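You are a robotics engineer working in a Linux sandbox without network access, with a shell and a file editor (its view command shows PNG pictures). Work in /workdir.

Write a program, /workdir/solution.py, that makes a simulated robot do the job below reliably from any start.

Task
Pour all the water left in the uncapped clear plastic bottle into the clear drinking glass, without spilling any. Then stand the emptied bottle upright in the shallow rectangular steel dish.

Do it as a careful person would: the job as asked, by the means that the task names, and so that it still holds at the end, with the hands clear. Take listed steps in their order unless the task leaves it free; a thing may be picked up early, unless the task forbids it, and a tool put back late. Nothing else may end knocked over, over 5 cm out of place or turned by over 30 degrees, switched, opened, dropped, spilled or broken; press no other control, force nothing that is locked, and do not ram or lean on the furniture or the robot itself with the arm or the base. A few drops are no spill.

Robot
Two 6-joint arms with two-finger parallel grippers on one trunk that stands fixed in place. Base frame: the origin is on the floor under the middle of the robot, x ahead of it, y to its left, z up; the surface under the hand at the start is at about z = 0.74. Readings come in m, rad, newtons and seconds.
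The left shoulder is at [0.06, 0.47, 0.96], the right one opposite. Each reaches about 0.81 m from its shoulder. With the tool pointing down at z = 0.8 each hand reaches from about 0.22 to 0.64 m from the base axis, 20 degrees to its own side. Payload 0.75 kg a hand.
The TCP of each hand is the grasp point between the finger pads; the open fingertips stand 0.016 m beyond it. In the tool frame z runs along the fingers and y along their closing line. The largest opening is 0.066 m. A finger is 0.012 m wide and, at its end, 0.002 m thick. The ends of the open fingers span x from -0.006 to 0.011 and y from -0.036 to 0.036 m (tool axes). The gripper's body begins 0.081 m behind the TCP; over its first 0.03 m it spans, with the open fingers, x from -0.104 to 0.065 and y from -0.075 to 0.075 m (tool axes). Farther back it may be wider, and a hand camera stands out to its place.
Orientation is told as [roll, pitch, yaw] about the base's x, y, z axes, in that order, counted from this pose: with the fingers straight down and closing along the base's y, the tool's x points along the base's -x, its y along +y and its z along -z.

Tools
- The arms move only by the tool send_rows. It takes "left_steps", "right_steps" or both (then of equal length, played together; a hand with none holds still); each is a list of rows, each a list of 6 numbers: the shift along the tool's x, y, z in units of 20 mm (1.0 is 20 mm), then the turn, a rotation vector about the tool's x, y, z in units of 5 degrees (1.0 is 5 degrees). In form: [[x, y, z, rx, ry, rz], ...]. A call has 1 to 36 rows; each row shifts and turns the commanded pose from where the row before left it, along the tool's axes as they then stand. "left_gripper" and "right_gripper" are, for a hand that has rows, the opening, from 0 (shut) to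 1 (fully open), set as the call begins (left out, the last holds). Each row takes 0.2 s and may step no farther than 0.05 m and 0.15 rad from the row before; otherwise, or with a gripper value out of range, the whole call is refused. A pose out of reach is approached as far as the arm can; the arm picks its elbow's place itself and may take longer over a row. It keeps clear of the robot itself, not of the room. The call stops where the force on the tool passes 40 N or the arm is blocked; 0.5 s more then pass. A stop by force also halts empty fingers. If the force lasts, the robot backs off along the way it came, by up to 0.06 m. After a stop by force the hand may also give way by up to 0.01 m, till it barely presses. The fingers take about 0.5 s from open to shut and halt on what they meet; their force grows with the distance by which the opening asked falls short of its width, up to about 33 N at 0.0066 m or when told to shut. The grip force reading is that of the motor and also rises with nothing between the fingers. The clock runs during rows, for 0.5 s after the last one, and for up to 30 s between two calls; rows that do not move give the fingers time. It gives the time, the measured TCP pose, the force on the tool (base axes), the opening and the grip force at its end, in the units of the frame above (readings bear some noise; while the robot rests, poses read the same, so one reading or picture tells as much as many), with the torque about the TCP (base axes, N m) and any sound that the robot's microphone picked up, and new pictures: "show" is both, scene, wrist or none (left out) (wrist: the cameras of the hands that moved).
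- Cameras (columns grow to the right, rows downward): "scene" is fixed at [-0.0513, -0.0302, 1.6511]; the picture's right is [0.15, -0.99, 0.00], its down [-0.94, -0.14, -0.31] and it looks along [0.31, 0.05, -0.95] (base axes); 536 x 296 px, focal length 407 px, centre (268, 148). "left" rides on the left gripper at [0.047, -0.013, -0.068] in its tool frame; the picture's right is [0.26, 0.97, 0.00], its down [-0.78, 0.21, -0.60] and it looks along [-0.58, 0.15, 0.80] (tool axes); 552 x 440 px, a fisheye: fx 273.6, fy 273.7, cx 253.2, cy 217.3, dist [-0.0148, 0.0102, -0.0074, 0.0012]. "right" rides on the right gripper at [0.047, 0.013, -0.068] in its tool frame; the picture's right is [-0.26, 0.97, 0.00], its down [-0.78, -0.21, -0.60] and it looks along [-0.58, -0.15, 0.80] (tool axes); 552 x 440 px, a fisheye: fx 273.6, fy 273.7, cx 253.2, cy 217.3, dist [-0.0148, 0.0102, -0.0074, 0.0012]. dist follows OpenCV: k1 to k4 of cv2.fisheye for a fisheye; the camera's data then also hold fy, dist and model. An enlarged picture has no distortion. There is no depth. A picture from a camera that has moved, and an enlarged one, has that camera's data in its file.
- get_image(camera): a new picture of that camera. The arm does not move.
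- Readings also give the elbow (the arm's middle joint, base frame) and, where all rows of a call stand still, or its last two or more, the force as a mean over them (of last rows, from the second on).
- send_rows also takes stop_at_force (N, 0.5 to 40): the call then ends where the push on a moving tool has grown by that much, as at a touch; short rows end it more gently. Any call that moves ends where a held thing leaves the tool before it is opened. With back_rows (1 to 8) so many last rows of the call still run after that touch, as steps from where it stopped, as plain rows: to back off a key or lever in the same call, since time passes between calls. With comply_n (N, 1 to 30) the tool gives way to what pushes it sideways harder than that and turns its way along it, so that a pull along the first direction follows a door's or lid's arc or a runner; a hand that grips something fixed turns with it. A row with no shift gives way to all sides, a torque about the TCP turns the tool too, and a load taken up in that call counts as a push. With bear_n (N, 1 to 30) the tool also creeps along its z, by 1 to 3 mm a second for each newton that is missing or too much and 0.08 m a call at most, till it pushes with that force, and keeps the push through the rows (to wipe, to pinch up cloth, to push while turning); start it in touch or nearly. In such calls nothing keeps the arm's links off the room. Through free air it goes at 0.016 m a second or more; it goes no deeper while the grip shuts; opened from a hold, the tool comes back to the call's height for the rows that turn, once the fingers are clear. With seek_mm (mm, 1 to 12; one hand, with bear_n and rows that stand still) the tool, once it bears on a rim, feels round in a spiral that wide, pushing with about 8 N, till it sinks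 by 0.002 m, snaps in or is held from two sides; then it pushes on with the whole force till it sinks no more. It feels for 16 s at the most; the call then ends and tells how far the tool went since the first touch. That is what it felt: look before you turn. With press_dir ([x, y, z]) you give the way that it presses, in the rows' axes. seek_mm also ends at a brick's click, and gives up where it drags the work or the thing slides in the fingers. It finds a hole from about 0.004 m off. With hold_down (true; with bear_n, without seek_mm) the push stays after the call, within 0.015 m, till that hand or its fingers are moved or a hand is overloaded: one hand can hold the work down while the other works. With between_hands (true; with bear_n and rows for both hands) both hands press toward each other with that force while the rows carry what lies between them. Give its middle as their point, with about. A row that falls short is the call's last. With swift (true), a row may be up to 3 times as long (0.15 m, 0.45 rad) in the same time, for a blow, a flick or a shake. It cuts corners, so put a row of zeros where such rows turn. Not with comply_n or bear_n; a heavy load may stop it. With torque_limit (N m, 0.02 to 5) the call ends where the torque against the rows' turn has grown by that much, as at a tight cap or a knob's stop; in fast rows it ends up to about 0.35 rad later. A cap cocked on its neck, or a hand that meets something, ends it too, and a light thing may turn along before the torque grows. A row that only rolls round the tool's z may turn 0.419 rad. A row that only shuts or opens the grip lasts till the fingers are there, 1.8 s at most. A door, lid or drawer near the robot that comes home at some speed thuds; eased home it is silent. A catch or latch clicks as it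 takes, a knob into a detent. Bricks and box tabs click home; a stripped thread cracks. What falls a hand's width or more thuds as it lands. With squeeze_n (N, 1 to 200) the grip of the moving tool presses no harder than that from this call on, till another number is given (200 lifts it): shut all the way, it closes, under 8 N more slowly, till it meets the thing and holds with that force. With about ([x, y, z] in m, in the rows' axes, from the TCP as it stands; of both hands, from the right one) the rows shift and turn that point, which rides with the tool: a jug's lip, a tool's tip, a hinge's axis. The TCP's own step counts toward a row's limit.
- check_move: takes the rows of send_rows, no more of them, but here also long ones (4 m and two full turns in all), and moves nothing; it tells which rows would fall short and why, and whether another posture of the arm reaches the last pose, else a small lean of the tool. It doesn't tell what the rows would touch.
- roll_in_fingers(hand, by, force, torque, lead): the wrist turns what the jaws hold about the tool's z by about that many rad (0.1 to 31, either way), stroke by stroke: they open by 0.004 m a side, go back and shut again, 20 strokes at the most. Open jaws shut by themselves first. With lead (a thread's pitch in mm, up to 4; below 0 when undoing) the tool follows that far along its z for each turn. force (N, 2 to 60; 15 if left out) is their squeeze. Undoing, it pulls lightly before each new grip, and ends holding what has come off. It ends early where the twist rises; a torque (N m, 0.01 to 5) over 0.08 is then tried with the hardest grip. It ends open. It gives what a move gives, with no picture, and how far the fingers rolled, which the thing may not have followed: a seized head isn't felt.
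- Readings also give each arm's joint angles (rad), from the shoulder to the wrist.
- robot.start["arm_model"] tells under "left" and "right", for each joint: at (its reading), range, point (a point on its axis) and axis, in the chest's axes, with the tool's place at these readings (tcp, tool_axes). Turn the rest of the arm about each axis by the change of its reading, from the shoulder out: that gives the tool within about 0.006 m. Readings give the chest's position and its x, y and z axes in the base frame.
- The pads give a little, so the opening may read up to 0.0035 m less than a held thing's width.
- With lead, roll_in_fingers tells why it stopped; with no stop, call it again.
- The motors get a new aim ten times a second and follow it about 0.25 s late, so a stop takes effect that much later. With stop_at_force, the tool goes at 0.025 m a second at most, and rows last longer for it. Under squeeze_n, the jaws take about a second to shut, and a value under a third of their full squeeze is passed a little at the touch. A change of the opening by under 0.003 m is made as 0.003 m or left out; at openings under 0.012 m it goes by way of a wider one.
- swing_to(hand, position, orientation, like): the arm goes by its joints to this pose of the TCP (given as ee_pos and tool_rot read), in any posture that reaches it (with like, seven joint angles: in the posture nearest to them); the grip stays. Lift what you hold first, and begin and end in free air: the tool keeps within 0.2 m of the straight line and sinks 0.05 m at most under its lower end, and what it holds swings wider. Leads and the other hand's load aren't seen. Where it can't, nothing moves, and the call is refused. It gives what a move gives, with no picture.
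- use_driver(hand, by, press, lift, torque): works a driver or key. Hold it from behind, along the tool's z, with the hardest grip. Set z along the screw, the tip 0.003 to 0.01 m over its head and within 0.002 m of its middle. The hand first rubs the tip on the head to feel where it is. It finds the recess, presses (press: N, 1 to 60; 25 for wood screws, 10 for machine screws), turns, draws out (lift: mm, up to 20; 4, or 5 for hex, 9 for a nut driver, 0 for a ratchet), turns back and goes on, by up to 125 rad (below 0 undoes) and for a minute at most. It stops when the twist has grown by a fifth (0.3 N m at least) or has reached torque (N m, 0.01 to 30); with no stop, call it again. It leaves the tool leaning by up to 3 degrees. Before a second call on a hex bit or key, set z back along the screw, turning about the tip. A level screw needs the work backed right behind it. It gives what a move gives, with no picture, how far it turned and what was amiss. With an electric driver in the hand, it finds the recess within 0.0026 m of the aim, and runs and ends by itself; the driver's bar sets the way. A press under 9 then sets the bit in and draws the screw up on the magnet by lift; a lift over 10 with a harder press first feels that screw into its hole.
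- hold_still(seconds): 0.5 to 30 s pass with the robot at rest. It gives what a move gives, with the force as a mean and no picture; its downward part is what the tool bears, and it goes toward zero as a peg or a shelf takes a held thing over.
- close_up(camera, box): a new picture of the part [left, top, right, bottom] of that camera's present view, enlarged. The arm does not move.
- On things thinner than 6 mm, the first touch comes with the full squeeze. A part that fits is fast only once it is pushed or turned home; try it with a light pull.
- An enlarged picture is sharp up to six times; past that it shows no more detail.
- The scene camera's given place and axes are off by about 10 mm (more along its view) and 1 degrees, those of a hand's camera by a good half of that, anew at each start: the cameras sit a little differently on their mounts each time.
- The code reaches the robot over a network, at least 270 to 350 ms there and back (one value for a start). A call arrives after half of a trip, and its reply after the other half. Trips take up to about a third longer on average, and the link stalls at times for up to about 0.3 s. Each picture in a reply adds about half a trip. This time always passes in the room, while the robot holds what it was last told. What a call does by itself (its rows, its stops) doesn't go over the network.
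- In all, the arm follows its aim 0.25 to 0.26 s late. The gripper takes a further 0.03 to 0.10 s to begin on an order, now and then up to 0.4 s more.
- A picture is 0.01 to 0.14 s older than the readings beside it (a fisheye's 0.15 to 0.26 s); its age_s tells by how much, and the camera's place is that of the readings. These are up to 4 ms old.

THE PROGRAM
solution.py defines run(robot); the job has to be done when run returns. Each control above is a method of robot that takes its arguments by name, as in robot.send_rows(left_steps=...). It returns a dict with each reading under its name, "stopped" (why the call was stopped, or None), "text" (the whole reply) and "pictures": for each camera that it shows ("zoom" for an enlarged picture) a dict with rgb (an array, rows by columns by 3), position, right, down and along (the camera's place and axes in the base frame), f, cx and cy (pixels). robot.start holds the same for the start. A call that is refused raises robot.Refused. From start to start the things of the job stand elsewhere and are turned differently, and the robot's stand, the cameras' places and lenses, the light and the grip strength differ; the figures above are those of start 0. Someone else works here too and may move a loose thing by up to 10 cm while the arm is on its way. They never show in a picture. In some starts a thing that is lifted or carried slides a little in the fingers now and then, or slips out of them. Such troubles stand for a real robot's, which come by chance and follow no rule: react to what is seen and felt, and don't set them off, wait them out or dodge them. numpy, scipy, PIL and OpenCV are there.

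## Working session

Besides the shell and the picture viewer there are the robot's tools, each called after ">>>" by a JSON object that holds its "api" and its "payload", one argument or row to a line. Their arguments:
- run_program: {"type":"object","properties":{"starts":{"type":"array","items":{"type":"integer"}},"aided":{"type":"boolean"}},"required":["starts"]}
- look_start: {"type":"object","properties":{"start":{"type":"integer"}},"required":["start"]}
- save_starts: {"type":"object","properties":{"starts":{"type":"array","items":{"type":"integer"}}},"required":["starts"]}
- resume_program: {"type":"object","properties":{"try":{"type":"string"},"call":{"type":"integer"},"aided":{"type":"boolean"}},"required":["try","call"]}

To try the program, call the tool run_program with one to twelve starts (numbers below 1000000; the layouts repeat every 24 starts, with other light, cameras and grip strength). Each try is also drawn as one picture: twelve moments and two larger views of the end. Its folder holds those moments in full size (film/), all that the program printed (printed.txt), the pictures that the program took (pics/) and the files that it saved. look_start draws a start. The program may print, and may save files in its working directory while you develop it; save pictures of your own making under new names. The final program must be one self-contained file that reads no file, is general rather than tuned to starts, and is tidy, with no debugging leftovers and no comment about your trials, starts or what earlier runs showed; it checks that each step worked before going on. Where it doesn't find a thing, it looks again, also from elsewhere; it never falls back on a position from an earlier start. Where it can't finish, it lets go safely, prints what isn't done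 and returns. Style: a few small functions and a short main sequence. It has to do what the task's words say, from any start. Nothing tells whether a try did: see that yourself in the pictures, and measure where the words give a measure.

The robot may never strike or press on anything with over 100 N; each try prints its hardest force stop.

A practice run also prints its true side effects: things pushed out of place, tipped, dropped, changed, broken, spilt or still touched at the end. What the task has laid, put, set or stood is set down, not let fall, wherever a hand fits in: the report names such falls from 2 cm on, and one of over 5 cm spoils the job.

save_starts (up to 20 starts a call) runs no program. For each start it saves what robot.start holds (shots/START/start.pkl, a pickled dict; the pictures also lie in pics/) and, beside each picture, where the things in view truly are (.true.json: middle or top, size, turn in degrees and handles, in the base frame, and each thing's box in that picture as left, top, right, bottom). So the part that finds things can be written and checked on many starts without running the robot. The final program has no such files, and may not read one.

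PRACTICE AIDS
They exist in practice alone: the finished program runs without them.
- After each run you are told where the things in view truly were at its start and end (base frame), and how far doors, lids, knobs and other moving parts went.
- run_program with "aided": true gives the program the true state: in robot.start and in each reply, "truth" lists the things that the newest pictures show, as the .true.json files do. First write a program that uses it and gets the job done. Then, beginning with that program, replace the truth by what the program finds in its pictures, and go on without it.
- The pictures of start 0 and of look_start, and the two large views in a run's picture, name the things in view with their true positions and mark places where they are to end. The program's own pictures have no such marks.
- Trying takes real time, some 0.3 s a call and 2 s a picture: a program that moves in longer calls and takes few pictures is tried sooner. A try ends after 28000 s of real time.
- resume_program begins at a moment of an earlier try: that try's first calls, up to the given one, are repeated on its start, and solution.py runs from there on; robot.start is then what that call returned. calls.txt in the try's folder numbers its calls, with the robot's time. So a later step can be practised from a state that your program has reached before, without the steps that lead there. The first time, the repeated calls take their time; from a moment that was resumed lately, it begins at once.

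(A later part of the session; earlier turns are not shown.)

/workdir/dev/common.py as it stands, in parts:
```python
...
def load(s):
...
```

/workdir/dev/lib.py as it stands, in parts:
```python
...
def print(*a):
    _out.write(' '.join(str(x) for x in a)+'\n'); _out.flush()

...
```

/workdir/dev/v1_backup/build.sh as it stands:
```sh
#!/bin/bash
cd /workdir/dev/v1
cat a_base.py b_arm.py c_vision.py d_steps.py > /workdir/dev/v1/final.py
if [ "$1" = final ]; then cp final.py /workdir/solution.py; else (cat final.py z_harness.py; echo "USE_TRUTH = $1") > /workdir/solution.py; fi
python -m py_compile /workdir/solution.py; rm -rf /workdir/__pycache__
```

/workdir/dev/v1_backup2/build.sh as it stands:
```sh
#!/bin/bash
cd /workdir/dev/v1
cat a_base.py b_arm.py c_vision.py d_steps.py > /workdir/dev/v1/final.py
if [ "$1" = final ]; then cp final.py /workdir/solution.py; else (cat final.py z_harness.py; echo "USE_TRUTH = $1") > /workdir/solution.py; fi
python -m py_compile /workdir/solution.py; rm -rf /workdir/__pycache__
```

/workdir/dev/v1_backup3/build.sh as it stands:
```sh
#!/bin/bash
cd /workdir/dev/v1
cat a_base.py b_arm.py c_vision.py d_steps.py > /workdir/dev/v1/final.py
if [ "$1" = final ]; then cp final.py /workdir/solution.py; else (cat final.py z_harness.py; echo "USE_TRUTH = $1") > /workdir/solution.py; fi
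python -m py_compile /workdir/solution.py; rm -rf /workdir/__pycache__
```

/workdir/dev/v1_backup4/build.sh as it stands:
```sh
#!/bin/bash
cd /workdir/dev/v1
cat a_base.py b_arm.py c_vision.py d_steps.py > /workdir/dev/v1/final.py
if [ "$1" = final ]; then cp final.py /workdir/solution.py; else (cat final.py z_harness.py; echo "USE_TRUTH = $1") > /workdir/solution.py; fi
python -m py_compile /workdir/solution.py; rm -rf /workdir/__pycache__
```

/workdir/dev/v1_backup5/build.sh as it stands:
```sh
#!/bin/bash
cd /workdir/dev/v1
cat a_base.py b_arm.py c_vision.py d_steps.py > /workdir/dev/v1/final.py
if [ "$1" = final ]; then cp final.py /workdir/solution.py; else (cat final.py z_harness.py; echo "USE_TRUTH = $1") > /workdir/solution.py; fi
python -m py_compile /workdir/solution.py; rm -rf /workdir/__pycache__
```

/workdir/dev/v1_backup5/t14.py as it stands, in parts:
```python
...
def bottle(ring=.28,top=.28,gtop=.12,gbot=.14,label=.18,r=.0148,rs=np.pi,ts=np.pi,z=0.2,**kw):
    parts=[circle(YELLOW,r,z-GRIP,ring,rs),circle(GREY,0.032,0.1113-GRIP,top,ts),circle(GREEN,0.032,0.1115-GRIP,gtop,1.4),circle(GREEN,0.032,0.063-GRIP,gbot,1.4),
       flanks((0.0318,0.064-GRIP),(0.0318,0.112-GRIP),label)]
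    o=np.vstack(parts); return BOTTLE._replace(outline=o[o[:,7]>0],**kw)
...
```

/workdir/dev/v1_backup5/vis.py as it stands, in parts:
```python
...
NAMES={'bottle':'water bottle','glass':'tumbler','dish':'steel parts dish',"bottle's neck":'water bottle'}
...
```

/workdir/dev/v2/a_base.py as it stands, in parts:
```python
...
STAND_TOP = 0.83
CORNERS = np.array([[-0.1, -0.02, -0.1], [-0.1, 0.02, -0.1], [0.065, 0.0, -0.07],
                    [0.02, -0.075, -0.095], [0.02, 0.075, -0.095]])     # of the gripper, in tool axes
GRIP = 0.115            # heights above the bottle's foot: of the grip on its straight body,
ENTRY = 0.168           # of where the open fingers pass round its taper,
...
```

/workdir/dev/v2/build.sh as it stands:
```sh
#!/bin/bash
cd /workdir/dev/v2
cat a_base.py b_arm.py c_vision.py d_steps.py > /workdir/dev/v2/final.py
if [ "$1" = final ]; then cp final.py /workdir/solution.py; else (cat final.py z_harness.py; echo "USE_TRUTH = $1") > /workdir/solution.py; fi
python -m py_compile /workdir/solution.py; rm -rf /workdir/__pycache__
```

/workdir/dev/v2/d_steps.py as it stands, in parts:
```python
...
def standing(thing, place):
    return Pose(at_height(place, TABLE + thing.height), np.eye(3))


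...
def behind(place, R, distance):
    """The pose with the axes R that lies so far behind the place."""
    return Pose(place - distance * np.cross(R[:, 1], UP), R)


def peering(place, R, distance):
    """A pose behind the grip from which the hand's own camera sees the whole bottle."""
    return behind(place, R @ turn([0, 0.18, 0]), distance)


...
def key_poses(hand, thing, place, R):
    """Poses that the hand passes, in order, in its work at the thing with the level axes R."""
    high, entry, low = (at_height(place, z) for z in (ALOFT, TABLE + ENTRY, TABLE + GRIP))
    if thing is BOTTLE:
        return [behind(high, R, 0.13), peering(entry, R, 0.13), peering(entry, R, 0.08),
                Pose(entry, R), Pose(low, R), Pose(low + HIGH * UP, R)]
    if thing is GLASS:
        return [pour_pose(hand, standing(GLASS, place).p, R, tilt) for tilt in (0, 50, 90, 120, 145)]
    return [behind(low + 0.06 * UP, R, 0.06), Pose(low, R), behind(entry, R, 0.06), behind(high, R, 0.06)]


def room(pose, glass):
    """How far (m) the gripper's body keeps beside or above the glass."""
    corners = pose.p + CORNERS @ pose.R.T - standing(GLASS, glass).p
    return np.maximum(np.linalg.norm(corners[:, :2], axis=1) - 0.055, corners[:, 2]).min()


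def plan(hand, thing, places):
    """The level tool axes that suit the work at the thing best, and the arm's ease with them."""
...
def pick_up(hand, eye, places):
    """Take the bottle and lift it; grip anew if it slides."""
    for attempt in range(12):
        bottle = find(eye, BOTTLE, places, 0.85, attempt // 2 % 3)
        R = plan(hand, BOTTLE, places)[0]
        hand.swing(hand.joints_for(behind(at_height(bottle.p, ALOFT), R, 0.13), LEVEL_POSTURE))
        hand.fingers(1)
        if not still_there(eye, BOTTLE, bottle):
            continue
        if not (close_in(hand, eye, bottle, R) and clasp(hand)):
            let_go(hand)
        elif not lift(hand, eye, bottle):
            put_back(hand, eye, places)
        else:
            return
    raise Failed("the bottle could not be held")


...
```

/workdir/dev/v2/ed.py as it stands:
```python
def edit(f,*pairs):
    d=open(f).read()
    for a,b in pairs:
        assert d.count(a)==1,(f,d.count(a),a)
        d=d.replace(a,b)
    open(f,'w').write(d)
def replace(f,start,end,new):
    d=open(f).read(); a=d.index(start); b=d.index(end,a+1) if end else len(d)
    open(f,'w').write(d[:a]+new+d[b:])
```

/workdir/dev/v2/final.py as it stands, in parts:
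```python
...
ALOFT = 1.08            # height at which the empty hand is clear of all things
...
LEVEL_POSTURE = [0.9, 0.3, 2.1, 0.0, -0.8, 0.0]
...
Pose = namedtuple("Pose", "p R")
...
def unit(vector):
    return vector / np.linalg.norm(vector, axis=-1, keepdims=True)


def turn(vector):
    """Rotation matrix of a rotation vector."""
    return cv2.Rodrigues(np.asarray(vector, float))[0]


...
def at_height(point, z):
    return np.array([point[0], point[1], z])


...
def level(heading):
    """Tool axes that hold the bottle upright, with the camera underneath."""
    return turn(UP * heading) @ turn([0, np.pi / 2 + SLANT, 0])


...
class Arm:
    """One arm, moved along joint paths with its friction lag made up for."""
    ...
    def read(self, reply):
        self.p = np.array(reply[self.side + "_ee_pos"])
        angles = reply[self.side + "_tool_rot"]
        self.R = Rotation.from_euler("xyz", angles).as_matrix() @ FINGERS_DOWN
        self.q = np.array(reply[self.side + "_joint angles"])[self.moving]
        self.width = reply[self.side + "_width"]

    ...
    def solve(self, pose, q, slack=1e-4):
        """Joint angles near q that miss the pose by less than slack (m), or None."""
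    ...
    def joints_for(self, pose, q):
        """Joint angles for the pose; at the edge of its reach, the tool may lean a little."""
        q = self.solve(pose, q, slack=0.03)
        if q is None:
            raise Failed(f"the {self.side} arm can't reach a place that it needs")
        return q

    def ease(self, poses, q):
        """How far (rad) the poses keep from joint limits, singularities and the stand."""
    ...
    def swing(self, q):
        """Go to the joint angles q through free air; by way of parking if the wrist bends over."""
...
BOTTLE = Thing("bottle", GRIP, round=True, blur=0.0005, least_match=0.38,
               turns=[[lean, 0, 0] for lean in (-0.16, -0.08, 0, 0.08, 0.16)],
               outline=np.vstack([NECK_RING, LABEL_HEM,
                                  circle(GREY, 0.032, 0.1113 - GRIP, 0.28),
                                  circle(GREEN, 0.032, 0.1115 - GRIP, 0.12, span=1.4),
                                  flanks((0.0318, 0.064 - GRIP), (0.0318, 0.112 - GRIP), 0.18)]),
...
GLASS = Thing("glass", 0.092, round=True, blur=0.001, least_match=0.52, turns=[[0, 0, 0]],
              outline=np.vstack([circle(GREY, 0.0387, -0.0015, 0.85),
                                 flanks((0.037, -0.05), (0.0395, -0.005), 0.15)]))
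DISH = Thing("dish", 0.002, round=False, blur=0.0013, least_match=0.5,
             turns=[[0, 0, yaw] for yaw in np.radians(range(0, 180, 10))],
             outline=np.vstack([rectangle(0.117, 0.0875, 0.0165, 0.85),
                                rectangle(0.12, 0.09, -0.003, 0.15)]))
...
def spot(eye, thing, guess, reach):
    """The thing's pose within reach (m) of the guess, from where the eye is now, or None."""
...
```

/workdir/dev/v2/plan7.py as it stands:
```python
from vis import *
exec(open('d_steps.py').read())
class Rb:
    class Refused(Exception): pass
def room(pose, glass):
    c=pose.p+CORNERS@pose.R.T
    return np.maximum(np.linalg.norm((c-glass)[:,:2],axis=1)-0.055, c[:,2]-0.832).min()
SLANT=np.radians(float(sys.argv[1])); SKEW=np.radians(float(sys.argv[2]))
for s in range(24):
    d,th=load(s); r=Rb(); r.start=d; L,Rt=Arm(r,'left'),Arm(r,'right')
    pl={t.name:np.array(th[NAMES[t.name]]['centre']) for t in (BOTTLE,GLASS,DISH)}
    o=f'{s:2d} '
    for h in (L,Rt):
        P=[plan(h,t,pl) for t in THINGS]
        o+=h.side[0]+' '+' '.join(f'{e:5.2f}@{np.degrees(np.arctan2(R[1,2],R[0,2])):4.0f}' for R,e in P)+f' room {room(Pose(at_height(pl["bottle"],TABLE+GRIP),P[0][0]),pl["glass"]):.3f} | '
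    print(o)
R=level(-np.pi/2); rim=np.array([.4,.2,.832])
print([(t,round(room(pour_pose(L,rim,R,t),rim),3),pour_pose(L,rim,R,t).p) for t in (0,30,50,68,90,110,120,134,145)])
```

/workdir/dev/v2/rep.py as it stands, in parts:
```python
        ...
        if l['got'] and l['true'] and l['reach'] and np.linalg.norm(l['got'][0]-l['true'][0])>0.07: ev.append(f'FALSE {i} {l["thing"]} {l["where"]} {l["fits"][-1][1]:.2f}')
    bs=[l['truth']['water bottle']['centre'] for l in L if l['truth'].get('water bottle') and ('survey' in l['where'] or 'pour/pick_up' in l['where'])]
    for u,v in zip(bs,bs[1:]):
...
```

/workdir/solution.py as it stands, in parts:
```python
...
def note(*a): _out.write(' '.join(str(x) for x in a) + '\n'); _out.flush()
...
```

```bash
cd /workdir/dev/v2; cat > e2.py <<'E'
from ed import *
edit('a_base.py',('''CORNERS = np.array([[-0.1, -0.02, -0.1], [-0.1, 0.02, -0.1], [0.065, 0.0, -0.07],
                    [0.02, -0.075, -0.095], [0.02, 0.075, -0.095]])     # of the gripper, in tool axes
''','''CORNERS = np.array([[x, side * y, z] for side in (-1, 1) for x, y, z in     # of the gripper's body
                    ([-0.1, 0.02, -0.1], [0.02, 0.075, -0.095], [0.065, 0.035, -0.07])])
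'''))
edit('d_steps.py',('axis=1) - 0.055, corners','axis=1) - 0.04, corners'),
('''        R = plan(hand, BOTTLE, places)[0]
''','''        glass = spot(eye, GLASS, standing(GLASS, places["glass"]), 0.13)
        if glass:       # seen from the same place as the bottle, the gap between them is exact
            places["glass"] = glass.p
        R = plan(hand, BOTTLE, places)[0]
'''))
E
python e2.py; sed -i 's/axis=1)-0.055/axis=1)-0.04/' plan7.py; python plan7.py 20 20 | head -24
```

```text
 0 l  0.28@-116  0.40@ -96  0.35@-111 room 0.036 | r  0.40@ 132  0.24@  82  0.40@ 122 room 0.051 | 
 1 l  0.40@-109  0.31@ -92  0.17@ -65 room 0.136 | r  0.40@ 108 -1.00@ 100  0.40@  61 room 0.262 | 
 2 l  0.40@-100  0.36@ -93  0.40@-108 room 0.166 | r  0.40@  95 -1.00@  99  0.40@ 110 room 0.307 | 
 3 l  0.40@ -76  0.31@-103  0.40@ -97 room 0.059 | r  0.36@  79 -1.00@ 100  0.40@  98 room 0.193 | 
 4 l  0.40@-107  0.40@-113 -1.00@ -57 room 0.150 | r  0.40@ 111 -1.00@  99  0.40@  59 room 0.293 | 
 5 l  0.40@ -85  0.40@ -86  0.40@ -98 room 0.155 | r  0.40@  82 -1.00@  97  0.40@  98 room 0.324 | 
 6 l  0.29@-126  0.40@-134 -1.00@ -74 room 0.037 | r  0.40@ 100  0.36@ 121  0.25@  99 room 0.164 | 
 7 l  0.34@ -85  0.40@ -97  0.23@ -66 room 0.042 | r  0.40@  85 -1.00@  97  0.40@  63 room 0.150 | 
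 8 l  0.40@-120  0.40@-102  0.18@ -69 room 0.140 | r  0.37@ 115 -1.00@  94  0.40@  62 room 0.250 | 
 9 l  0.29@-105  0.40@ -97  0.30@ -90 room 0.036 | r  0.40@ 116  0.24@  79  0.40@ 104 room 0.107 | 
10 l  0.40@ -63  0.36@-105  0.23@ -76 room 0.137 | r  0.31@  70 -1.00@  99  0.40@  87 room 0.251 | 
11 l  0.18@ -66  0.40@-102  0.29@ -78 room 0.030 | r  0.40@  81 -1.00@ 101  0.40@  64 room 0.151 | 
12 l  0.40@ -77  0.04@-108 -1.00@ -70 room 0.138 | r  0.40@  79 -1.00@  95  0.40@  96 room 0.281 | 
13 l  0.40@ -71  0.10@-120 -1.00@ -67 room 0.147 | r  0.40@  76 -1.00@  95  0.40@  77 room 0.281 | 
14 l  0.29@-100  0.30@-129  0.40@ -85 room 0.037 | r  0.40@  94  0.22@  96  0.40@  79 room 0.174 | 
15 l  0.40@ -78  0.40@-108  0.22@ -78 room 0.072 | r  0.40@  76  0.18@  88  0.40@  88 room 0.203 | 
16 l  0.40@ -85  0.40@ -87  0.22@ -79 room 0.153 | r  0.40@  82 -1.00@  97  0.40@  99 room 0.321 | 
17 l  0.40@-116  0.28@-102 -1.00@ -71 room 0.137 | r  0.40@ 119 -1.00@ 100  0.40@  94 room 0.267 | 
18 l  0.39@-129  0.19@-102  0.04@ -71 room 0.147 | r  0.40@ 130 -1.00@ 102  0.40@  97 room 0.278 | 
19 l  0.25@ -72  0.40@ -94 -1.00@ -63 room 0.031 | r  0.40@  71  0.17@  82  0.40@  71 room 0.159 | 
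20 l  0.11@-117  0.22@-123 -1.00@ -66 room 0.014 | r  0.40@  98 -1.00@  95  0.40@  81 room 0.151 | 
21 l  0.40@-129  0.33@-103 -1.00@ -68 room 0.150 | r  0.40@ 129 -1.00@ 100  0.40@  90 room 0.272 | 
22 l  0.40@ -77  0.40@-122  0.32@ -90 room 0.082 | r  0.40@  74  0.25@  90  0.40@ 104 room 0.216 | 
23 l  0.40@ -86  0.40@-100  0.40@ -75 room 0.056 | r  0.40@  76 -1.00@  94  0.40@  69 room 0.192 | 
```

```bash
cd /workdir/dev/v2; cat > t5.py <<'E'
from vis import *
exec(open('d_steps.py').read())
class Rb:
    class Refused(Exception): pass
for s in eval(sys.argv[1]):
    d,th=load(s); r=Rb(); r.start=d; h=Arm(r,'left')
    pl={t.name:np.array(th[NAMES[t.name]]['centre']) for t in (BOTTLE,GLASS,DISH)}
    place=pl['bottle']; away=unit(at_height(place-h.points[0],0)); print(s,pl['bottle'],pl['glass'])
    for hd in np.arctan2(away[1],away[0])-np.radians(range(0,111,10)):
        R=level(hd); K=key_poses(h,BOTTLE,place,R)
        print(f'  {np.degrees(hd):5.0f} room {room(Pose(standing(BOTTLE,place).p,R),pl["glass"]):.3f}',np.array([h.ease([k],LEVEL_POSTURE) for k in K]),np.array([h.ease([k],LEVEL_POSTURE) for k in key_poses(h,BOTTLE,place+.05*away,R)]),h.solve(K[0],LEVEL_POSTURE,1))
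E
python t5.py "[20,11]"
```

```text
20 [0.291 0.116 0.846] [0.247 0.224 0.786]
    -57 room -0.011 [-0.325 -0.248  0.002  0.318  0.143  0.305] [-0.075  0.002  0.236  0.4    0.265  0.291] [ 0.994 -0.869  2.61  -0.007  0.179  0.007]
    -67 room 0.004 [-0.235 -0.173  0.048  0.351  0.171  0.351] [-0.004  0.063  0.292  0.4    0.308  0.382] [ 0.527 -0.784  2.577 -1.862 -0.626  1.674]
    -77 room -0.008 [-0.025  0.015  0.173  0.4    0.231  0.4  ] [0.177 0.226 0.4   0.4   0.367 0.4  ] [ 0.274 -0.6    2.486 -1.793 -1.004  1.41 ]
    -87 room -0.014 [0.234 0.254 0.35  0.4   0.304 0.4  ] [0.4 0.4 0.4 0.4 0.4 0.4] [ 0.17  -0.399  2.35  -1.828 -1.243  1.273]
    -97 room -0.014 [0.4  0.4  0.4  0.4  0.39 0.4 ] [0.4 0.4 0.4 0.4 0.4 0.4] [ 0.143 -0.21   2.183 -1.887 -1.416  1.196]
   -107 room -0.001 [0.4 0.4 0.4 0.4 0.4 0.4] [0.4 0.4 0.4 0.4 0.4 0.4] [ 0.154 -0.034  1.993 -1.947 -1.563  1.158]
   -117 room 0.014 [0.261 0.4   0.4   0.4   0.4   0.4  ] [0.375 0.4   0.4   0.4   0.4   0.4  ] [ 0.186  0.133  1.782 -1.998 -1.702  1.147]
   -127 room 0.031 [-1.   0.4  0.4  0.4  0.4  0.4] [0.049 0.4   0.4   0.4   0.4   0.4  ] [ 0.23   0.277  1.573 -2.035 -1.813  1.153]
   -137 room 0.037 [-1.     0.366  0.4    0.4    0.4    0.388] [-1.     0.309  0.4    0.4    0.4    0.387] [ 0.271  0.347  1.449 -2.057 -1.813  1.145]
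   -147 room 0.044 [-1.     0.047  0.262  0.356  0.4    0.091] [-1.    -1.     0.156  0.288  0.385  0.056] [ 0.313  0.414  1.329 -2.075 -1.813  1.132]
   -157 room 0.063 [-1.    -1.    -1.     0.081  0.203 -1.   ] [-1.    -1.    -1.    -1.     0.071 -1.   ] [ 0.357  0.477  1.214 -2.09  -1.813  1.114]
   -167 room 0.081 [-1. -1. -1. -1. -1. -1.] [-1. -1. -1. -1. -1. -1.] [ 0.403  0.535  1.105 -2.105 -1.813  1.09 ]
11 [0.344 0.044 0.846] [0.407 0.161 0.786]
    -56 room 0.037 [0.008 0.199 0.344 0.4   0.391 0.262] [0.047 0.344 0.357 0.4   0.4   0.206] [ 0.982 -0.482  2.411 -0.037 -0.008  0.036]
    -66 room 0.030 [0.184 0.254 0.4   0.4   0.4   0.353] [0.368 0.4   0.4   0.4   0.4   0.308] [ 0.713 -0.436  2.378 -1.6   -0.416  1.44 ]
    -76 room 0.015 [0.348 0.4   0.4   0.4   0.4   0.4  ] [0.4 0.4 0.4 0.4 0.4 0.4] [ 0.512 -0.318  2.283 -1.672 -0.761  1.358]
    -86 room 0.003 [0.4 0.4 0.4 0.4 0.4 0.4] [0.4 0.4 0.4 0.4 0.4 0.4] [ 0.392 -0.165  2.139 -1.75  -1.029  1.3  ]
    -96 room -0.002 [0.4 0.4 0.4 0.4 0.4 0.4] [0.4 0.4 0.4 0.4 0.4 0.4] [ 0.333 -0.001  1.954 -1.827 -1.244  1.27 ]
   -106 room 0.003 [0.4 0.4 0.4 0.4 0.4 0.4] [0.4 0.4 0.4 0.4 0.4 0.4] [ 0.314  0.168  1.734 -1.894 -1.433  1.266]
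   -116 room 0.014 [0.4 0.4 0.4 0.4 0.4 0.4] [0.4 0.4 0.4 0.4 0.4 0.4] [ 0.321  0.344  1.477 -1.944 -1.611  1.288]
   -126 room 0.007 [0.081 0.4   0.4   0.4   0.4   0.4  ] [0.081 0.4   0.4   0.4   0.4   0.4  ] [ 0.345  0.536  1.165 -1.965 -1.792  1.343]
   -136 room -0.001 [-1.     0.237  0.4    0.4    0.4    0.367] [-1.     0.059  0.3    0.4    0.319  0.3  ] [ 0.369  0.631  0.999 -1.963 -1.813  1.356]
   -146 room 0.000 [-1.    -1.    -1.     0.216  0.301 -1.   ] [-1.    -1.    -1.     0.059 -1.    -1.   ] [ 0.395  0.716  0.85  -1.951 -1.813  1.363]
   -156 room 0.010 [-1. -1. -1. -1. -1. -1.] [-1. -1. -1. -1. -1. -1.] [ 0.422  0.805  0.696 -1.929 -1.813  1.375]
   -166 room 0.024 [-1. -1. -1. -1. -1. -1.] [-1. -1. -1. -1. -1. -1.] [ 0.451  0.897  0.537 -1.895 -1.813  1.393]
```

```bash
cd /workdir/dev/v2; cat > t6.py <<'E'
from vis import *
exec(open('d_steps.py').read())
class Rb:
    class Refused(Exception): pass
for s in (20,11,6):
    d,th=load(s); r=Rb(); r.start=d; h=Arm(r,'left')
    place=np.array(th['water bottle']['centre']); away=unit(at_height(place-h.points[0],0)); print(s)
    for hd in np.arctan2(away[1],away[0])-np.radians(range(0,91,10)):
        R=level(hd)
        print(f'  {np.degrees(hd):5.0f}',*[np.array([h.ease([behind(at_height(place,z),R@turn([0,dip,0]),b)],LEVEL_POSTURE) for dip in (0,.18,.4,.6)]).round(2) for z,b in ((1.08,.13),(1.04,.13),(1.08,.06))])
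E
python t6.py
```

```text
20
    -57 [-0.32 -0.25 -0.12  0.03] [-0.32 -0.25 -0.12  0.03] [0.02 0.1  0.23 0.38]
    -67 [-0.24 -0.17 -0.06  0.08] [-0.24 -0.17 -0.06  0.08] [0.07 0.14 0.26 0.4 ]
    -77 [-0.02  0.01  0.09  0.2 ] [-0.02  0.01  0.09  0.2 ] [0.19 0.25 0.35 0.4 ]
    -87 [0.23 0.25 0.3  0.37] [0.23 0.25 0.3  0.37] [0.36 0.4  0.4  0.4 ]
    -97 [0.4 0.4 0.4 0.4] [0.4 0.4 0.4 0.4] [0.4 0.4 0.4 0.4]
   -107 [0.4 0.4 0.4 0.4] [0.4 0.4 0.4 0.4] [0.4 0.4 0.4 0.4]
   -117 [0.26 0.36 0.4  0.4 ] [0.37 0.4  0.4  0.4 ] [0.4 0.4 0.4 0.4]
   -127 [-1.    0.08  0.18  0.25] [0.09 0.22 0.36 0.4 ] [0.28 0.37 0.4  0.4 ]
   -137 [-1. -1. -1. -1.] [-1.   -1.    0.07  0.2 ] [-1.    0.07  0.16  0.22]
   -147 [-1. -1. -1. -1.] [-1. -1. -1. -1.] [-1. -1. -1. -1.]
11
    -56 [0.01 0.2  0.33 0.4 ] [0.12 0.13 0.33 0.4 ] [0.05 0.24 0.4  0.4 ]
    -66 [0.18 0.25 0.37 0.4 ] [0.18 0.25 0.37 0.4 ] [0.31 0.38 0.4  0.4 ]
    -76 [0.35 0.4  0.4  0.4 ] [0.35 0.4  0.4  0.4 ] [0.4 0.4 0.4 0.4]
    -86 [0.4 0.4 0.4 0.4] [0.4 0.4 0.4 0.4] [0.4 0.4 0.4 0.4]
    -96 [0.4 0.4 0.4 0.4] [0.4 0.4 0.4 0.4] [0.4 0.4 0.4 0.4]
   -106 [0.4 0.4 0.4 0.4] [0.4 0.4 0.4 0.4] [0.4 0.4 0.4 0.4]
   -116 [0.4 0.4 0.4 0.4] [0.4 0.4 0.4 0.4] [0.4 0.4 0.4 0.4]
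   -126 [0.08 0.12 0.14 0.12] [0.17 0.25 0.32 0.35] [0.36 0.4  0.38 0.32]
   -136 [-1. -1. -1. -1.] [-1. -1. -1. -1.] [-1. -1. -1. -1.]
   -146 [-1. -1. -1. -1.] [-1. -1. -1. -1.] [-1. -1. -1. -1.]
6
    -66 [0.05 0.24 0.4  0.4 ] [0.2 0.1 0.4 0.4] [0.04 0.26 0.4  0.4 ]
    -76 [0.36 0.4  0.4  0.4 ] [0.39 0.33 0.4  0.4 ] [0.28 0.38 0.4  0.4 ]
    -86 [0.4 0.4 0.4 0.4] [0.4 0.4 0.4 0.4] [0.4 0.4 0.4 0.4]
    -96 [0.4 0.4 0.4 0.4] [0.4 0.4 0.4 0.4] [0.4 0.4 0.4 0.4]
   -106 [0.4 0.4 0.4 0.4] [0.4 0.4 0.4 0.4] [0.4 0.4 0.4 0.4]
   -116 [0.4 0.4 0.4 0.4] [0.4 0.4 0.4 0.4] [0.4 0.4 0.4 0.4]
   -126 [0.4 0.4 0.4 0.3] [0.4 0.4 0.4 0.4] [0.4  0.4  0.4  0.37]
   -136 [ 0.06 -1.   -1.   -1.  ] [ 0.16  0.16  0.11 -1.  ] [ 0.33  0.27  0.07 -1.  ]
   -146 [-1. -1. -1. -1.] [-1. -1. -1. -1.] [-1. -1. -1. -1.]
   -156 [-1. -1. -1. -1.] [-1. -1. -1. -1.] [-1. -1. -1. -1.]
```

```bash
cd /workdir/dev/v2; cat > e3.py <<'E'
from ed import *
edit('d_steps.py',('return [behind(high, R, 0.13), peering','return [peering(high, R, 0.08), peering'),
('hand.swing(hand.joints_for(behind(at_height(bottle.p, ALOFT), R, 0.13), LEVEL_POSTURE))','hand.swing(hand.joints_for(key_poses(hand, BOTTLE, bottle.p, R)[0], LEVEL_POSTURE))'))
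E
python e3.py; python plan7.py 20 20 | head -24 | cut -c1-50 | paste - - ; sed -i "s/or 'pour\/pick_up' in l\['where'\])\]/or 'pour\/pick_up' in l['where']) and 'lift' not in l['where']]/" rep.py; grep -c "'lift' not" rep.py
```

```text
 0 l  0.28@-116  0.40@ -96  0.35@-111 room 0.036 |	 1 l  0.40@-109  0.31@ -92  0.17@ -65 room 0.136 |
 2 l  0.40@-100  0.36@ -93  0.40@-108 room 0.166 |	 3 l  0.40@ -76  0.31@-103  0.40@ -97 room 0.059 |
 4 l  0.40@-107  0.40@-113 -1.00@ -57 room 0.150 |	 5 l  0.40@ -85  0.40@ -86  0.40@ -98 room 0.155 |
 6 l  0.29@-126  0.40@-134 -1.00@ -74 room 0.037 |	 7 l  0.34@ -85  0.40@ -97  0.23@ -66 room 0.042 |
 8 l  0.40@-120  0.40@-102  0.18@ -69 room 0.140 |	 9 l  0.29@-105  0.40@ -97  0.30@ -90 room 0.036 |
10 l  0.40@ -63  0.36@-105  0.23@ -76 room 0.137 |	11 l  0.24@ -66  0.40@-102  0.29@ -78 room 0.030 |
12 l  0.40@ -77  0.04@-108 -1.00@ -70 room 0.138 |	13 l  0.40@ -71  0.10@-120 -1.00@ -67 room 0.147 |
14 l  0.29@-100  0.30@-129  0.40@ -85 room 0.037 |	15 l  0.40@ -78  0.40@-108  0.22@ -78 room 0.072 |
16 l  0.40@ -85  0.40@ -87  0.22@ -79 room 0.153 |	17 l  0.40@-116  0.28@-102 -1.00@ -71 room 0.137 |
18 l  0.40@-129  0.19@-102  0.04@ -71 room 0.147 |	19 l  0.25@ -72  0.40@ -94 -1.00@ -63 room 0.031 |
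20 l  0.25@-127  0.22@-123 -1.00@ -66 room 0.031 |	21 l  0.40@-129  0.33@-103 -1.00@ -68 room 0.150 |
22 l  0.40@ -77  0.40@-122  0.32@ -90 room 0.082 |	23 l  0.40@ -86  0.40@-100  0.40@ -75 room 0.056 |
1
```

```bash
cd /workdir/dev/v2; cat > z_fake.py <<'E'
_survey, _find, FAKED = survey, find, set()
def survey(arms, places):
    global RNG
    _survey(arms, places); RNG = np.random.default_rng(int(abs(arms[0].robot.start['right_ee_pos'][0]) * 1e4))
    places_true = dict(places); PENDING.append(places)
PENDING = []
def offset(d): a = RNG.uniform(0, 2 * np.pi); return d * np.array([np.cos(a), np.sin(a), 0])
_roles = roles
def roles(arms, places):
    r = _roles(arms, places)
    for k in places:
        while True:
            p = places[k] + offset(0.1)
            if 0.22 < p[0] < 0.5: break
        note('FAKE', k, places[k], p); places[k] = p
    return r
def find(eye, thing, places, *a):
    pose = _find(eye, thing, places, *a)
    if thing is BOTTLE and thing.name not in FAKED:
        FAKED.add(thing.name); pose = Pose(pose.p + offset(0.05), pose.R); places[thing.name] = pose.p; note('FAKE find', pose.p)
    return pose
E
./build.sh False; cat z_fake.py >> /workdir/solution.py
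```

```text
(no output)
```

>>> {"api": "run_program", "payload": {
  "starts": [1076,1080,1091,1086,1098],
  "aided": true
}}

```text
start 1076: the program ran to its end; ended at 313 s after 179 calls; force stops 0; side effects: none; picture: runs/029_start1076/film.png
truly, at the start (base frame, m): water bottle middle [0.291, 0.116, 0.846], turned -154.0 degrees; tumbler middle [0.247, 0.224, 0.786], turned 100.0 degrees; steel parts dish top [0.365, -0.207, 0.742], turned -180.0 degrees; steel parts dish middle [0.365, -0.207, 0.75], turned -180.0 degrees; cell checker middle [0.53, -0.11, 0.749], turned -90.0 degrees; aileron gimbal middle [0.582, 0.053, 0.777], turned to 0.0 degrees (shut 0.0, open 26.0); checker lead middle [0.599, -0.15, 0.743]; kitchen scale tare button middle [0.479, 0.285, 0.759], slid to -0.0 (shut 0.0, open 0.002); three-cell battery pack middle [0.528, -0.345, 0.754], turned -76.0 degrees; radio transmitter middle [0.584, 0.1, 0.768], turned -90.0 degrees; checker plug middle [0.629, -0.206, 0.745], turned 175.0 degrees; rudder gimbal middle [0.582, 0.147, 0.777], turned to 0.0 degrees (shut 0.0, open 26.0); lid middle [0.35, 0.45, 0.746], turned -90.0 degrees; four-cell battery pack middle [0.6, -0.33, 0.754], turned -99.0 degrees
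truly, at the end (base frame, m): water bottle middle [0.372, -0.211, 0.849], turned -159.0 degrees; tumbler middle [0.247, 0.224, 0.786], turned 100.0 degrees; steel parts dish top [0.366, -0.207, 0.742], turned -180.0 degrees; steel parts dish middle [0.366, -0.207, 0.75], turned -180.0 degrees; three-cell battery pack middle [0.528, -0.345, 0.754], turned -76.0 degrees; cell checker middle [0.53, -0.11, 0.749], turned -90.0 degrees; four-cell battery pack middle [0.6, -0.33, 0.754], turned -99.0 degrees; transmitter power switch middle [0.542, 0.105, 0.79], slid to 0.0 (shut 0.0, open 0.01); elevator stick middle [0.582, 0.053, 0.81], turned to 0.0 degrees (shut 0.0, open 26.0); throttle stick middle [0.568, 0.147, 0.806], turned to -26.0 degrees (shut -26.0, open 26.0); checker lead middle [0.599, -0.15, 0.743]
truly, parts that move: aileron gimbal turns from 0 (shut) to 26 (open) degrees: 0 at the start, 0 to 0 on the way, 0 at the end; kitchen scale tare button slides from 0 (shut) to 2 (open) mm: -0 at the start, -0 to -0 on the way, -0 at the end; rudder gimbal turns from 0 (shut) to 26 (open) degrees: 0 at the start, 0 to 0 on the way, 0 at the end; steel box latch turns from 0 (shut) to 110 (open) degrees: -0 at the start, -0 to -0 on the way, -0 at the end; throttle stick turns from -26 (shut) to 26 (open) degrees: -26 at the start, -26 to -26 on the way, -26 at the end; transmitter power switch slides from 0 (shut) to 10 (open) mm: 0 at the start, 0 to 0 on the way, 0 at the end; elevator stick turns from 0 (shut) to 26 (open) degrees: 0 at the start, 0 to 0 on the way, 0 at the end; left case latch turns from 0 (shut) to 146 (open) degrees: 146 at the start, 146 to 146 on the way, 146 at the end

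start 1080: the program ran to its end; ended at 324 s after 200 calls; force stops 0; side effects: none; picture: runs/029_start1080/film.png
truly, at the start (base frame, m): water bottle middle [0.234, 0.071, 0.846], turned 26.0 degrees; tumbler middle [0.38, 0.137, 0.786], turned 155.0 degrees; steel parts dish top [0.256, -0.107, 0.742], turned -5.0 degrees; steel parts dish middle [0.256, -0.107, 0.75], turned -5.0 degrees; kitchen scale tare button middle [0.479, 0.285, 0.759], slid to -0.0 (shut 0.0, open 0.002); throttle stick middle [0.568, 0.147, 0.806], turned to -26.0 degrees (shut -26.0, open 26.0); rudder gimbal middle [0.582, 0.147, 0.777], turned to 0.0 degrees (shut 0.0, open 26.0); lid middle [0.35, 0.45, 0.746], turned -90.0 degrees; checker step key middle [0.512, -0.138, 0.759], slid to -0.0 (shut 0.0, open 0.002); radio transmitter middle [0.584, 0.1, 0.768], turned -90.0 degrees; kitchen scale middle [0.565, 0.34, 0.749], turned -90.0 degrees; cell checker middle [0.53, -0.11, 0.749], turned -90.0 degrees; aileron gimbal middle [0.582, 0.053, 0.777], turned to 0.0 degrees (shut 0.0, open 26.0); steel box latch middle [0.695, 0.23, 0.817], turned to -0.0 degrees (shut 0.0, open 110.0)
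truly, at the end (base frame, m): water bottle middle [0.255, -0.111, 0.849], turned 46.0 degrees; tumbler middle [0.38, 0.137, 0.786], turned 155.0 degrees; steel parts dish top [0.256, -0.107, 0.742], turned -5.0 degrees; steel parts dish middle [0.256, -0.107, 0.75], turned -5.0 degrees; checker step key middle [0.512, -0.138, 0.759], slid to -0.0 (shut 0.0, open 0.002); three-cell battery pack middle [0.528, -0.345, 0.754], turned -76.0 degrees; cell checker middle [0.53, -0.11, 0.749], turned -90.0 degrees; elevator stick middle [0.582, 0.053, 0.81], turned to 0.0 degrees (shut 0.0, open 26.0); aileron gimbal middle [0.582, 0.053, 0.777], turned to 0.0 degrees (shut 0.0, open 26.0); four-cell battery pack middle [0.6, -0.33, 0.754], turned -99.0 degrees
truly, parts that move: kitchen scale tare button slides from 0 (shut) to 2 (open) mm: -0 at the start, -0 to -0 on the way, -0 at the end; throttle stick turns from -26 (shut) to 26 (open) degrees: -26 at the start, -26 to -26 on the way, -26 at the end; rudder gimbal turns from 0 (shut) to 26 (open) degrees: 0 at the start, 0 to 0 on the way, 0 at the end; checker step key slides from 0 (shut) to 2 (open) mm: -0 at the start, -0 to -0 on the way, -0 at the end; aileron gimbal turns from 0 (shut) to 26 (open) degrees: 0 at the start, 0 to 0 on the way, 0 at the end; steel box latch turns from 0 (shut) to 110 (open) degrees: -0 at the start, -0 to -0 on the way, -0 at the end; transmitter power switch slides from 0 (shut) to 10 (open) mm: 0 at the start, 0 to 0 on the way, 0 at the end; elevator stick turns from 0 (shut) to 26 (open) degrees: 0 at the start, 0 to 0 on the way, 0 at the end

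start 1091: the program ran to its end; ended at 227 s after 135 calls; force stops 0; side effects: none; picture: runs/029_start1091/film.png
truly, at the start (base frame, m): water bottle middle [0.344, 0.044, 0.846], turned -101.0 degrees; tumbler middle [0.407, 0.161, 0.786], turned -96.0 degrees; steel parts dish top [0.425, -0.112, 0.742], turned 130.0 degrees; steel parts dish middle [0.425, -0.112, 0.75], turned 130.0 degrees; cell checker middle [0.63, -0.11, 0.749], turned -90.0 degrees; kitchen scale tare button middle [0.579, 0.285, 0.759], slid to -0.0 (shut 0.0, open 0.002)
truly, at the end (base frame, m): water bottle middle [0.428, -0.111, 0.849], turned -112.0 degrees; tumbler middle [0.407, 0.161, 0.786], turned -96.0 degrees; steel parts dish top [0.425, -0.112, 0.742], turned 130.0 degrees; steel parts dish middle [0.425, -0.112, 0.75], turned 130.0 degrees; elevator stick middle [0.682, 0.053, 0.81], turned to 0.0 degrees (shut 0.0, open 26.0); cell checker middle [0.63, -0.11, 0.749], turned -90.0 degrees; aileron gimbal middle [0.682, 0.053, 0.777], turned to 0.0 degrees (shut 0.0, open 26.0); radio transmitter middle [0.684, 0.1, 0.768], turned -90.0 degrees
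truly, parts that move: kitchen scale tare button slides from 0 (shut) to 2 (open) mm: -0 at the start, -0 to -0 on the way, -0 at the end; elevator stick turns from 0 (shut) to 26 (open) degrees: 0 at the start, 0 to 0 on the way, 0 at the end; aileron gimbal turns from 0 (shut) to 26 (open) degrees: 0 at the start, 0 to 0 on the way, 0 at the end; rudder gimbal turns from 0 (shut) to 26 (open) degrees: 0 at the start, 0 to 0 on the way, 0 at the end; transmitter power switch slides from 0 (shut) to 10 (open) mm: 0 at the start, 0 to 0 on the way, 0 at the end; throttle stick turns from -26 (shut) to 26 (open) degrees: -26 at the start, -26 to -26 on the way, -26 at the end; checker step key slides from 0 (shut) to 2 (open) mm: -0 at the start, -0 to -0 on the way, -0 at the end; steel box latch turns from 0 (shut) to 110 (open) degrees: -0 at the start, -0 to -0 on the way, -0 at the end

start 1086: the program ran to its end; ended at 244 s after 146 calls; force stops 0; side effects: none; picture: runs/029_start1086/film.png
truly, at the start (base frame, m): water bottle middle [0.3, -0.057, 0.846], turned -17.0 degrees; tumbler middle [0.249, 0.08, 0.786], turned 6.0 degrees; steel parts dish top [0.258, -0.24, 0.742], turned -157.0 degrees; transmitter power switch middle [0.542, 0.055, 0.79], slid to 0.0 (shut 0.0, open 0.01); throttle stick middle [0.568, 0.097, 0.806], turned to -26.0 degrees (shut -26.0, open 26.0); elevator stick middle [0.582, 0.003, 0.81], turned to 0.0 degrees (shut 0.0, open 26.0); steel parts dish middle [0.258, -0.24, 0.75], turned -157.0 degrees; three-cell battery pack middle [0.528, -0.395, 0.754], turned -76.0 degrees; radio transmitter middle [0.584, 0.05, 0.768], turned -90.0 degrees; checker step key middle [0.512, -0.188, 0.759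], slid to -0.0 (shut 0.0, open 0.002); aileron gimbal middle [0.582, 0.003, 0.777], turned to 0.0 degrees (shut 0.0, open 26.0); kitchen scale tare button middle [0.479, 0.235, 0.759], slid to -0.0 (shut 0.0, open 0.002); rudder gimbal middle [0.582, 0.097, 0.777], turned to 0.0 degrees (shut 0.0, open 26.0); four-cell battery pack middle [0.6, -0.38, 0.754], turned -99.0 degrees; cell checker middle [0.53, -0.16, 0.749], turned -90.0 degrees; checker lead middle [0.599, -0.2, 0.743]
truly, at the end (base frame, m): water bottle middle [0.257, -0.238, 0.849], turned -15.0 degrees; tumbler middle [0.249, 0.08, 0.786], turned 6.0 degrees; steel parts dish top [0.259, -0.24, 0.742], turned -157.0 degrees; steel parts dish middle [0.259, -0.24, 0.75], turned -157.0 degrees; transmitter power switch middle [0.542, 0.055, 0.79], slid to 0.0 (shut 0.0, open 0.01); throttle stick middle [0.568, 0.097, 0.806], turned to -26.0 degrees (shut -26.0, open 26.0); elevator stick middle [0.582, 0.003, 0.81], turned to 0.0 degrees (shut 0.0, open 26.0); radio transmitter middle [0.584, 0.05, 0.768], turned -90.0 degrees; aileron gimbal middle [0.582, 0.003, 0.777], turned to 0.0 degrees (shut 0.0, open 26.0); three-cell battery pack middle [0.528, -0.395, 0.754], turned -76.0 degrees; rudder gimbal middle [0.582, 0.097, 0.777], turned to 0.0 degrees (shut 0.0, open 26.0); cell checker middle [0.53, -0.16, 0.749], turned -90.0 degrees; kitchen scale tare button middle [0.479, 0.235, 0.759], slid to -0.0 (shut 0.0, open 0.002)
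truly, parts that move: transmitter power switch slides from 0 (shut) to 10 (open) mm: 0 at the start, 0 to 0 on the way, 0 at the end; throttle stick turns from -26 (shut) to 26 (open) degrees: -26 at the start, -26 to -26 on the way, -26 at the end; elevator stick turns from 0 (shut) to 26 (open) degrees: 0 at the start, 0 to 0 on the way, 0 at the end; checker step key slides from 0 (shut) to 2 (open) mm: -0 at the start, -0 to -0 on the way, -0 at the end; aileron gimbal turns from 0 (shut) to 26 (open) degrees: 0 at the start, 0 to 0 on the way, 0 at the end; kitchen scale tare button slides from 0 (shut) to 2 (open) mm: -0 at the start, -0 to -0 on the way, -0 at the end; rudder gimbal turns from 0 (shut) to 26 (open) degrees: 0 at the start, 0 to 0 on the way, 0 at the end; steel box latch turns from 0 (shut) to 110 (open) degrees: -0 at the start, -0 to -0 on the way, -0 at the end

start 1098: the program ran to its end; ended at 345 s after 201 calls; force stops 0; side effects: none; picture: runs/029_start1098/film.png
truly, at the start (base frame, m): water bottle middle [0.236, 0.021, 0.846], turned 79.0 degrees; tumbler middle [0.317, 0.312, 0.786], turned -164.0 degrees; steel parts dish top [0.299, -0.213, 0.742], turned 46.0 degrees; steel parts dish middle [0.299, -0.213, 0.75], turned 46.0 degrees; elevator stick middle [0.582, 0.053, 0.81], turned to 0.0 degrees (shut 0.0, open 26.0); cell checker middle [0.53, -0.11, 0.749], turned -90.0 degrees; aileron gimbal middle [0.582, 0.053, 0.777], turned to 0.0 degrees (shut 0.0, open 26.0); radio transmitter middle [0.584, 0.1, 0.768], turned -90.0 degrees; checker lead middle [0.599, -0.15, 0.743]; rudder gimbal middle [0.582, 0.147, 0.777], turned to 0.0 degrees (shut 0.0, open 26.0); kitchen scale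 tare button middle [0.479, 0.285, 0.759], slid to -0.0 (shut 0.0, open 0.002); checker plug middle [0.629, -0.206, 0.745], turned 175.0 degrees; three-cell battery pack middle [0.528, -0.346, 0.754], turned -76.0 degrees
truly, at the end (base frame, m): water bottle middle [0.294, -0.217, 0.849], turned 27.0 degrees; tumbler middle [0.317, 0.312, 0.786], turned -164.0 degrees; steel parts dish top [0.3, -0.213, 0.742], turned 46.0 degrees; steel parts dish middle [0.3, -0.213, 0.75], turned 46.0 degrees; elevator stick middle [0.582, 0.053, 0.81], turned to 0.0 degrees (shut 0.0, open 26.0); transmitter power switch middle [0.542, 0.105, 0.79], slid to 0.0 (shut 0.0, open 0.01); throttle stick middle [0.568, 0.147, 0.806], turned to -26.0 degrees (shut -26.0, open 26.0); aileron gimbal middle [0.582, 0.053, 0.777], turned to 0.0 degrees (shut 0.0, open 26.0); motor hold switch middle [0.628, 0.034, 0.804], turned to 18.0 degrees (shut -18.0, open 18.0); three-cell battery pack middle [0.528, -0.346, 0.754], turned -76.0 degrees; radio transmitter middle [0.584, 0.1, 0.768], turned -90.0 degrees; rudder gimbal middle [0.582, 0.147, 0.777], turned to 0.0 degrees (shut 0.0, open 26.0); cell checker middle [0.53, -0.11, 0.749], turned -90.0 degrees
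truly, parts that move: elevator stick turns from 0 (shut) to 26 (open) degrees: 0 at the start, 0 to 0 on the way, 0 at the end; aileron gimbal turns from 0 (shut) to 26 (open) degrees: 0 at the start, 0 to 0 on the way, 0 at the end; rudder gimbal turns from 0 (shut) to 26 (open) degrees: 0 at the start, 0 to 0 on the way, 0 at the end; kitchen scale tare button slides from 0 (shut) to 2 (open) mm: -0 at the start, -0 to -0 on the way, -0 at the end; steel box latch turns from 0 (shut) to 110 (open) degrees: -0 at the start, -0 to -0 on the way, -0 at the end; throttle stick turns from -26 (shut) to 26 (open) degrees: -26 at the start, -26 to -26 on the way, -26 at the end; transmitter power switch slides from 0 (shut) to 10 (open) mm: 0 at the start, 0 to 0 on the way, 0 at the end; motor hold switch turns from -18 (shut) to 18 (open) degrees: 18 at the start, 18 to 18 on the way, 18 at the end
```

```bash
cd /workdir/dev/v2; python rep.py 029; grep -h FAKE /workdir/runs/029_start1091/out.txt
```

```text
029_start1076 end [ 6. -4. 99.] 0 min [0.41, 0.53, 0.65] n 7 6 2 
      !!still 9 pour/pick_up bottle -0.02 NOT THERE; 82.1 l clasp 40; 88.7 l clasp 54; 90.6 hang 98 t3 lift; 181.5 slide 52>50 put_back/carry; 235.9 r clasp 42; 242.3 r clasp 57; 261.1 hang 104 t4 carry; FALSE 8 glass pour/pick_up 0.54
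029_start1080 end [-1. -4. 99.] 0 min [0.48, 0.69, 0.54] n 6 6 3 
      !!still 8 pour/pick_up bottle -0.02 NOT THERE; 66.7 l clasp 42; 73.3 l clasp 57; 75.6 hang 131 t0 lift; 118.4 l clasp 38; 124.8 l clasp 57; 171.4 l clasp 41; 177.8 l clasp 57; 179.6 hang 118 t2 lift
029_start1086 end [-2.  2. 99.] 0 min [0.38, 0.63, 0.54] n 9 6 3 
      !!spot 10 pour/pick_up left glass None None off None [0.84 0.84 0.84 0.3; !!still 11 pour/pick_up bottle -0.04 NOT THERE; 86.3 r clasp 42; 92.9 r clasp 55; 94.7 hang 116 t1 lift
029_start1091 end [ 3.  1. 99.] 0 min [0.51, 0.66, 0.61] n 6 6 3 
      !!still 8 pour/pick_up bottle -0.06 NOT THERE; 73.4 l clasp 49; 79.3 l clasp 59; 81.2 hang 127 t1 lift
029_start1098 end [-6. -4. 99.] 0 min [0.49, 0.72, 0.66] n 7 5 2 
      !!still 9 pour/pick_up bottle -0.04 NOT THERE; 80.3 l clasp 48; 86.6 l clasp 58; 89.0 hang 132 t6 lift; 133.8 l clasp 50; 139.7 l clasp 58; 141.5 hang 114 t0 lift; 153.4 hang 121 t4 carry; 214.4 hang 130 t5 tip; !!spot 36 stand_in_dish/pick_up left glass None None off None [0.28 0.28; 269.9 r clasp 38; 277.6 r clasp 54; 279.4 hang 109 t1 lift
FAKE glass [0.424 0.168 0.834] [0.447 0.266 0.834]
FAKE bottle [0.358 0.052 0.862] [ 0.275 -0.003  0.862]
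FAKE dish [ 0.437 -0.111  0.744] [ 0.357 -0.172  0.744]
FAKE find [ 0.371 -0.     0.86 ]
```

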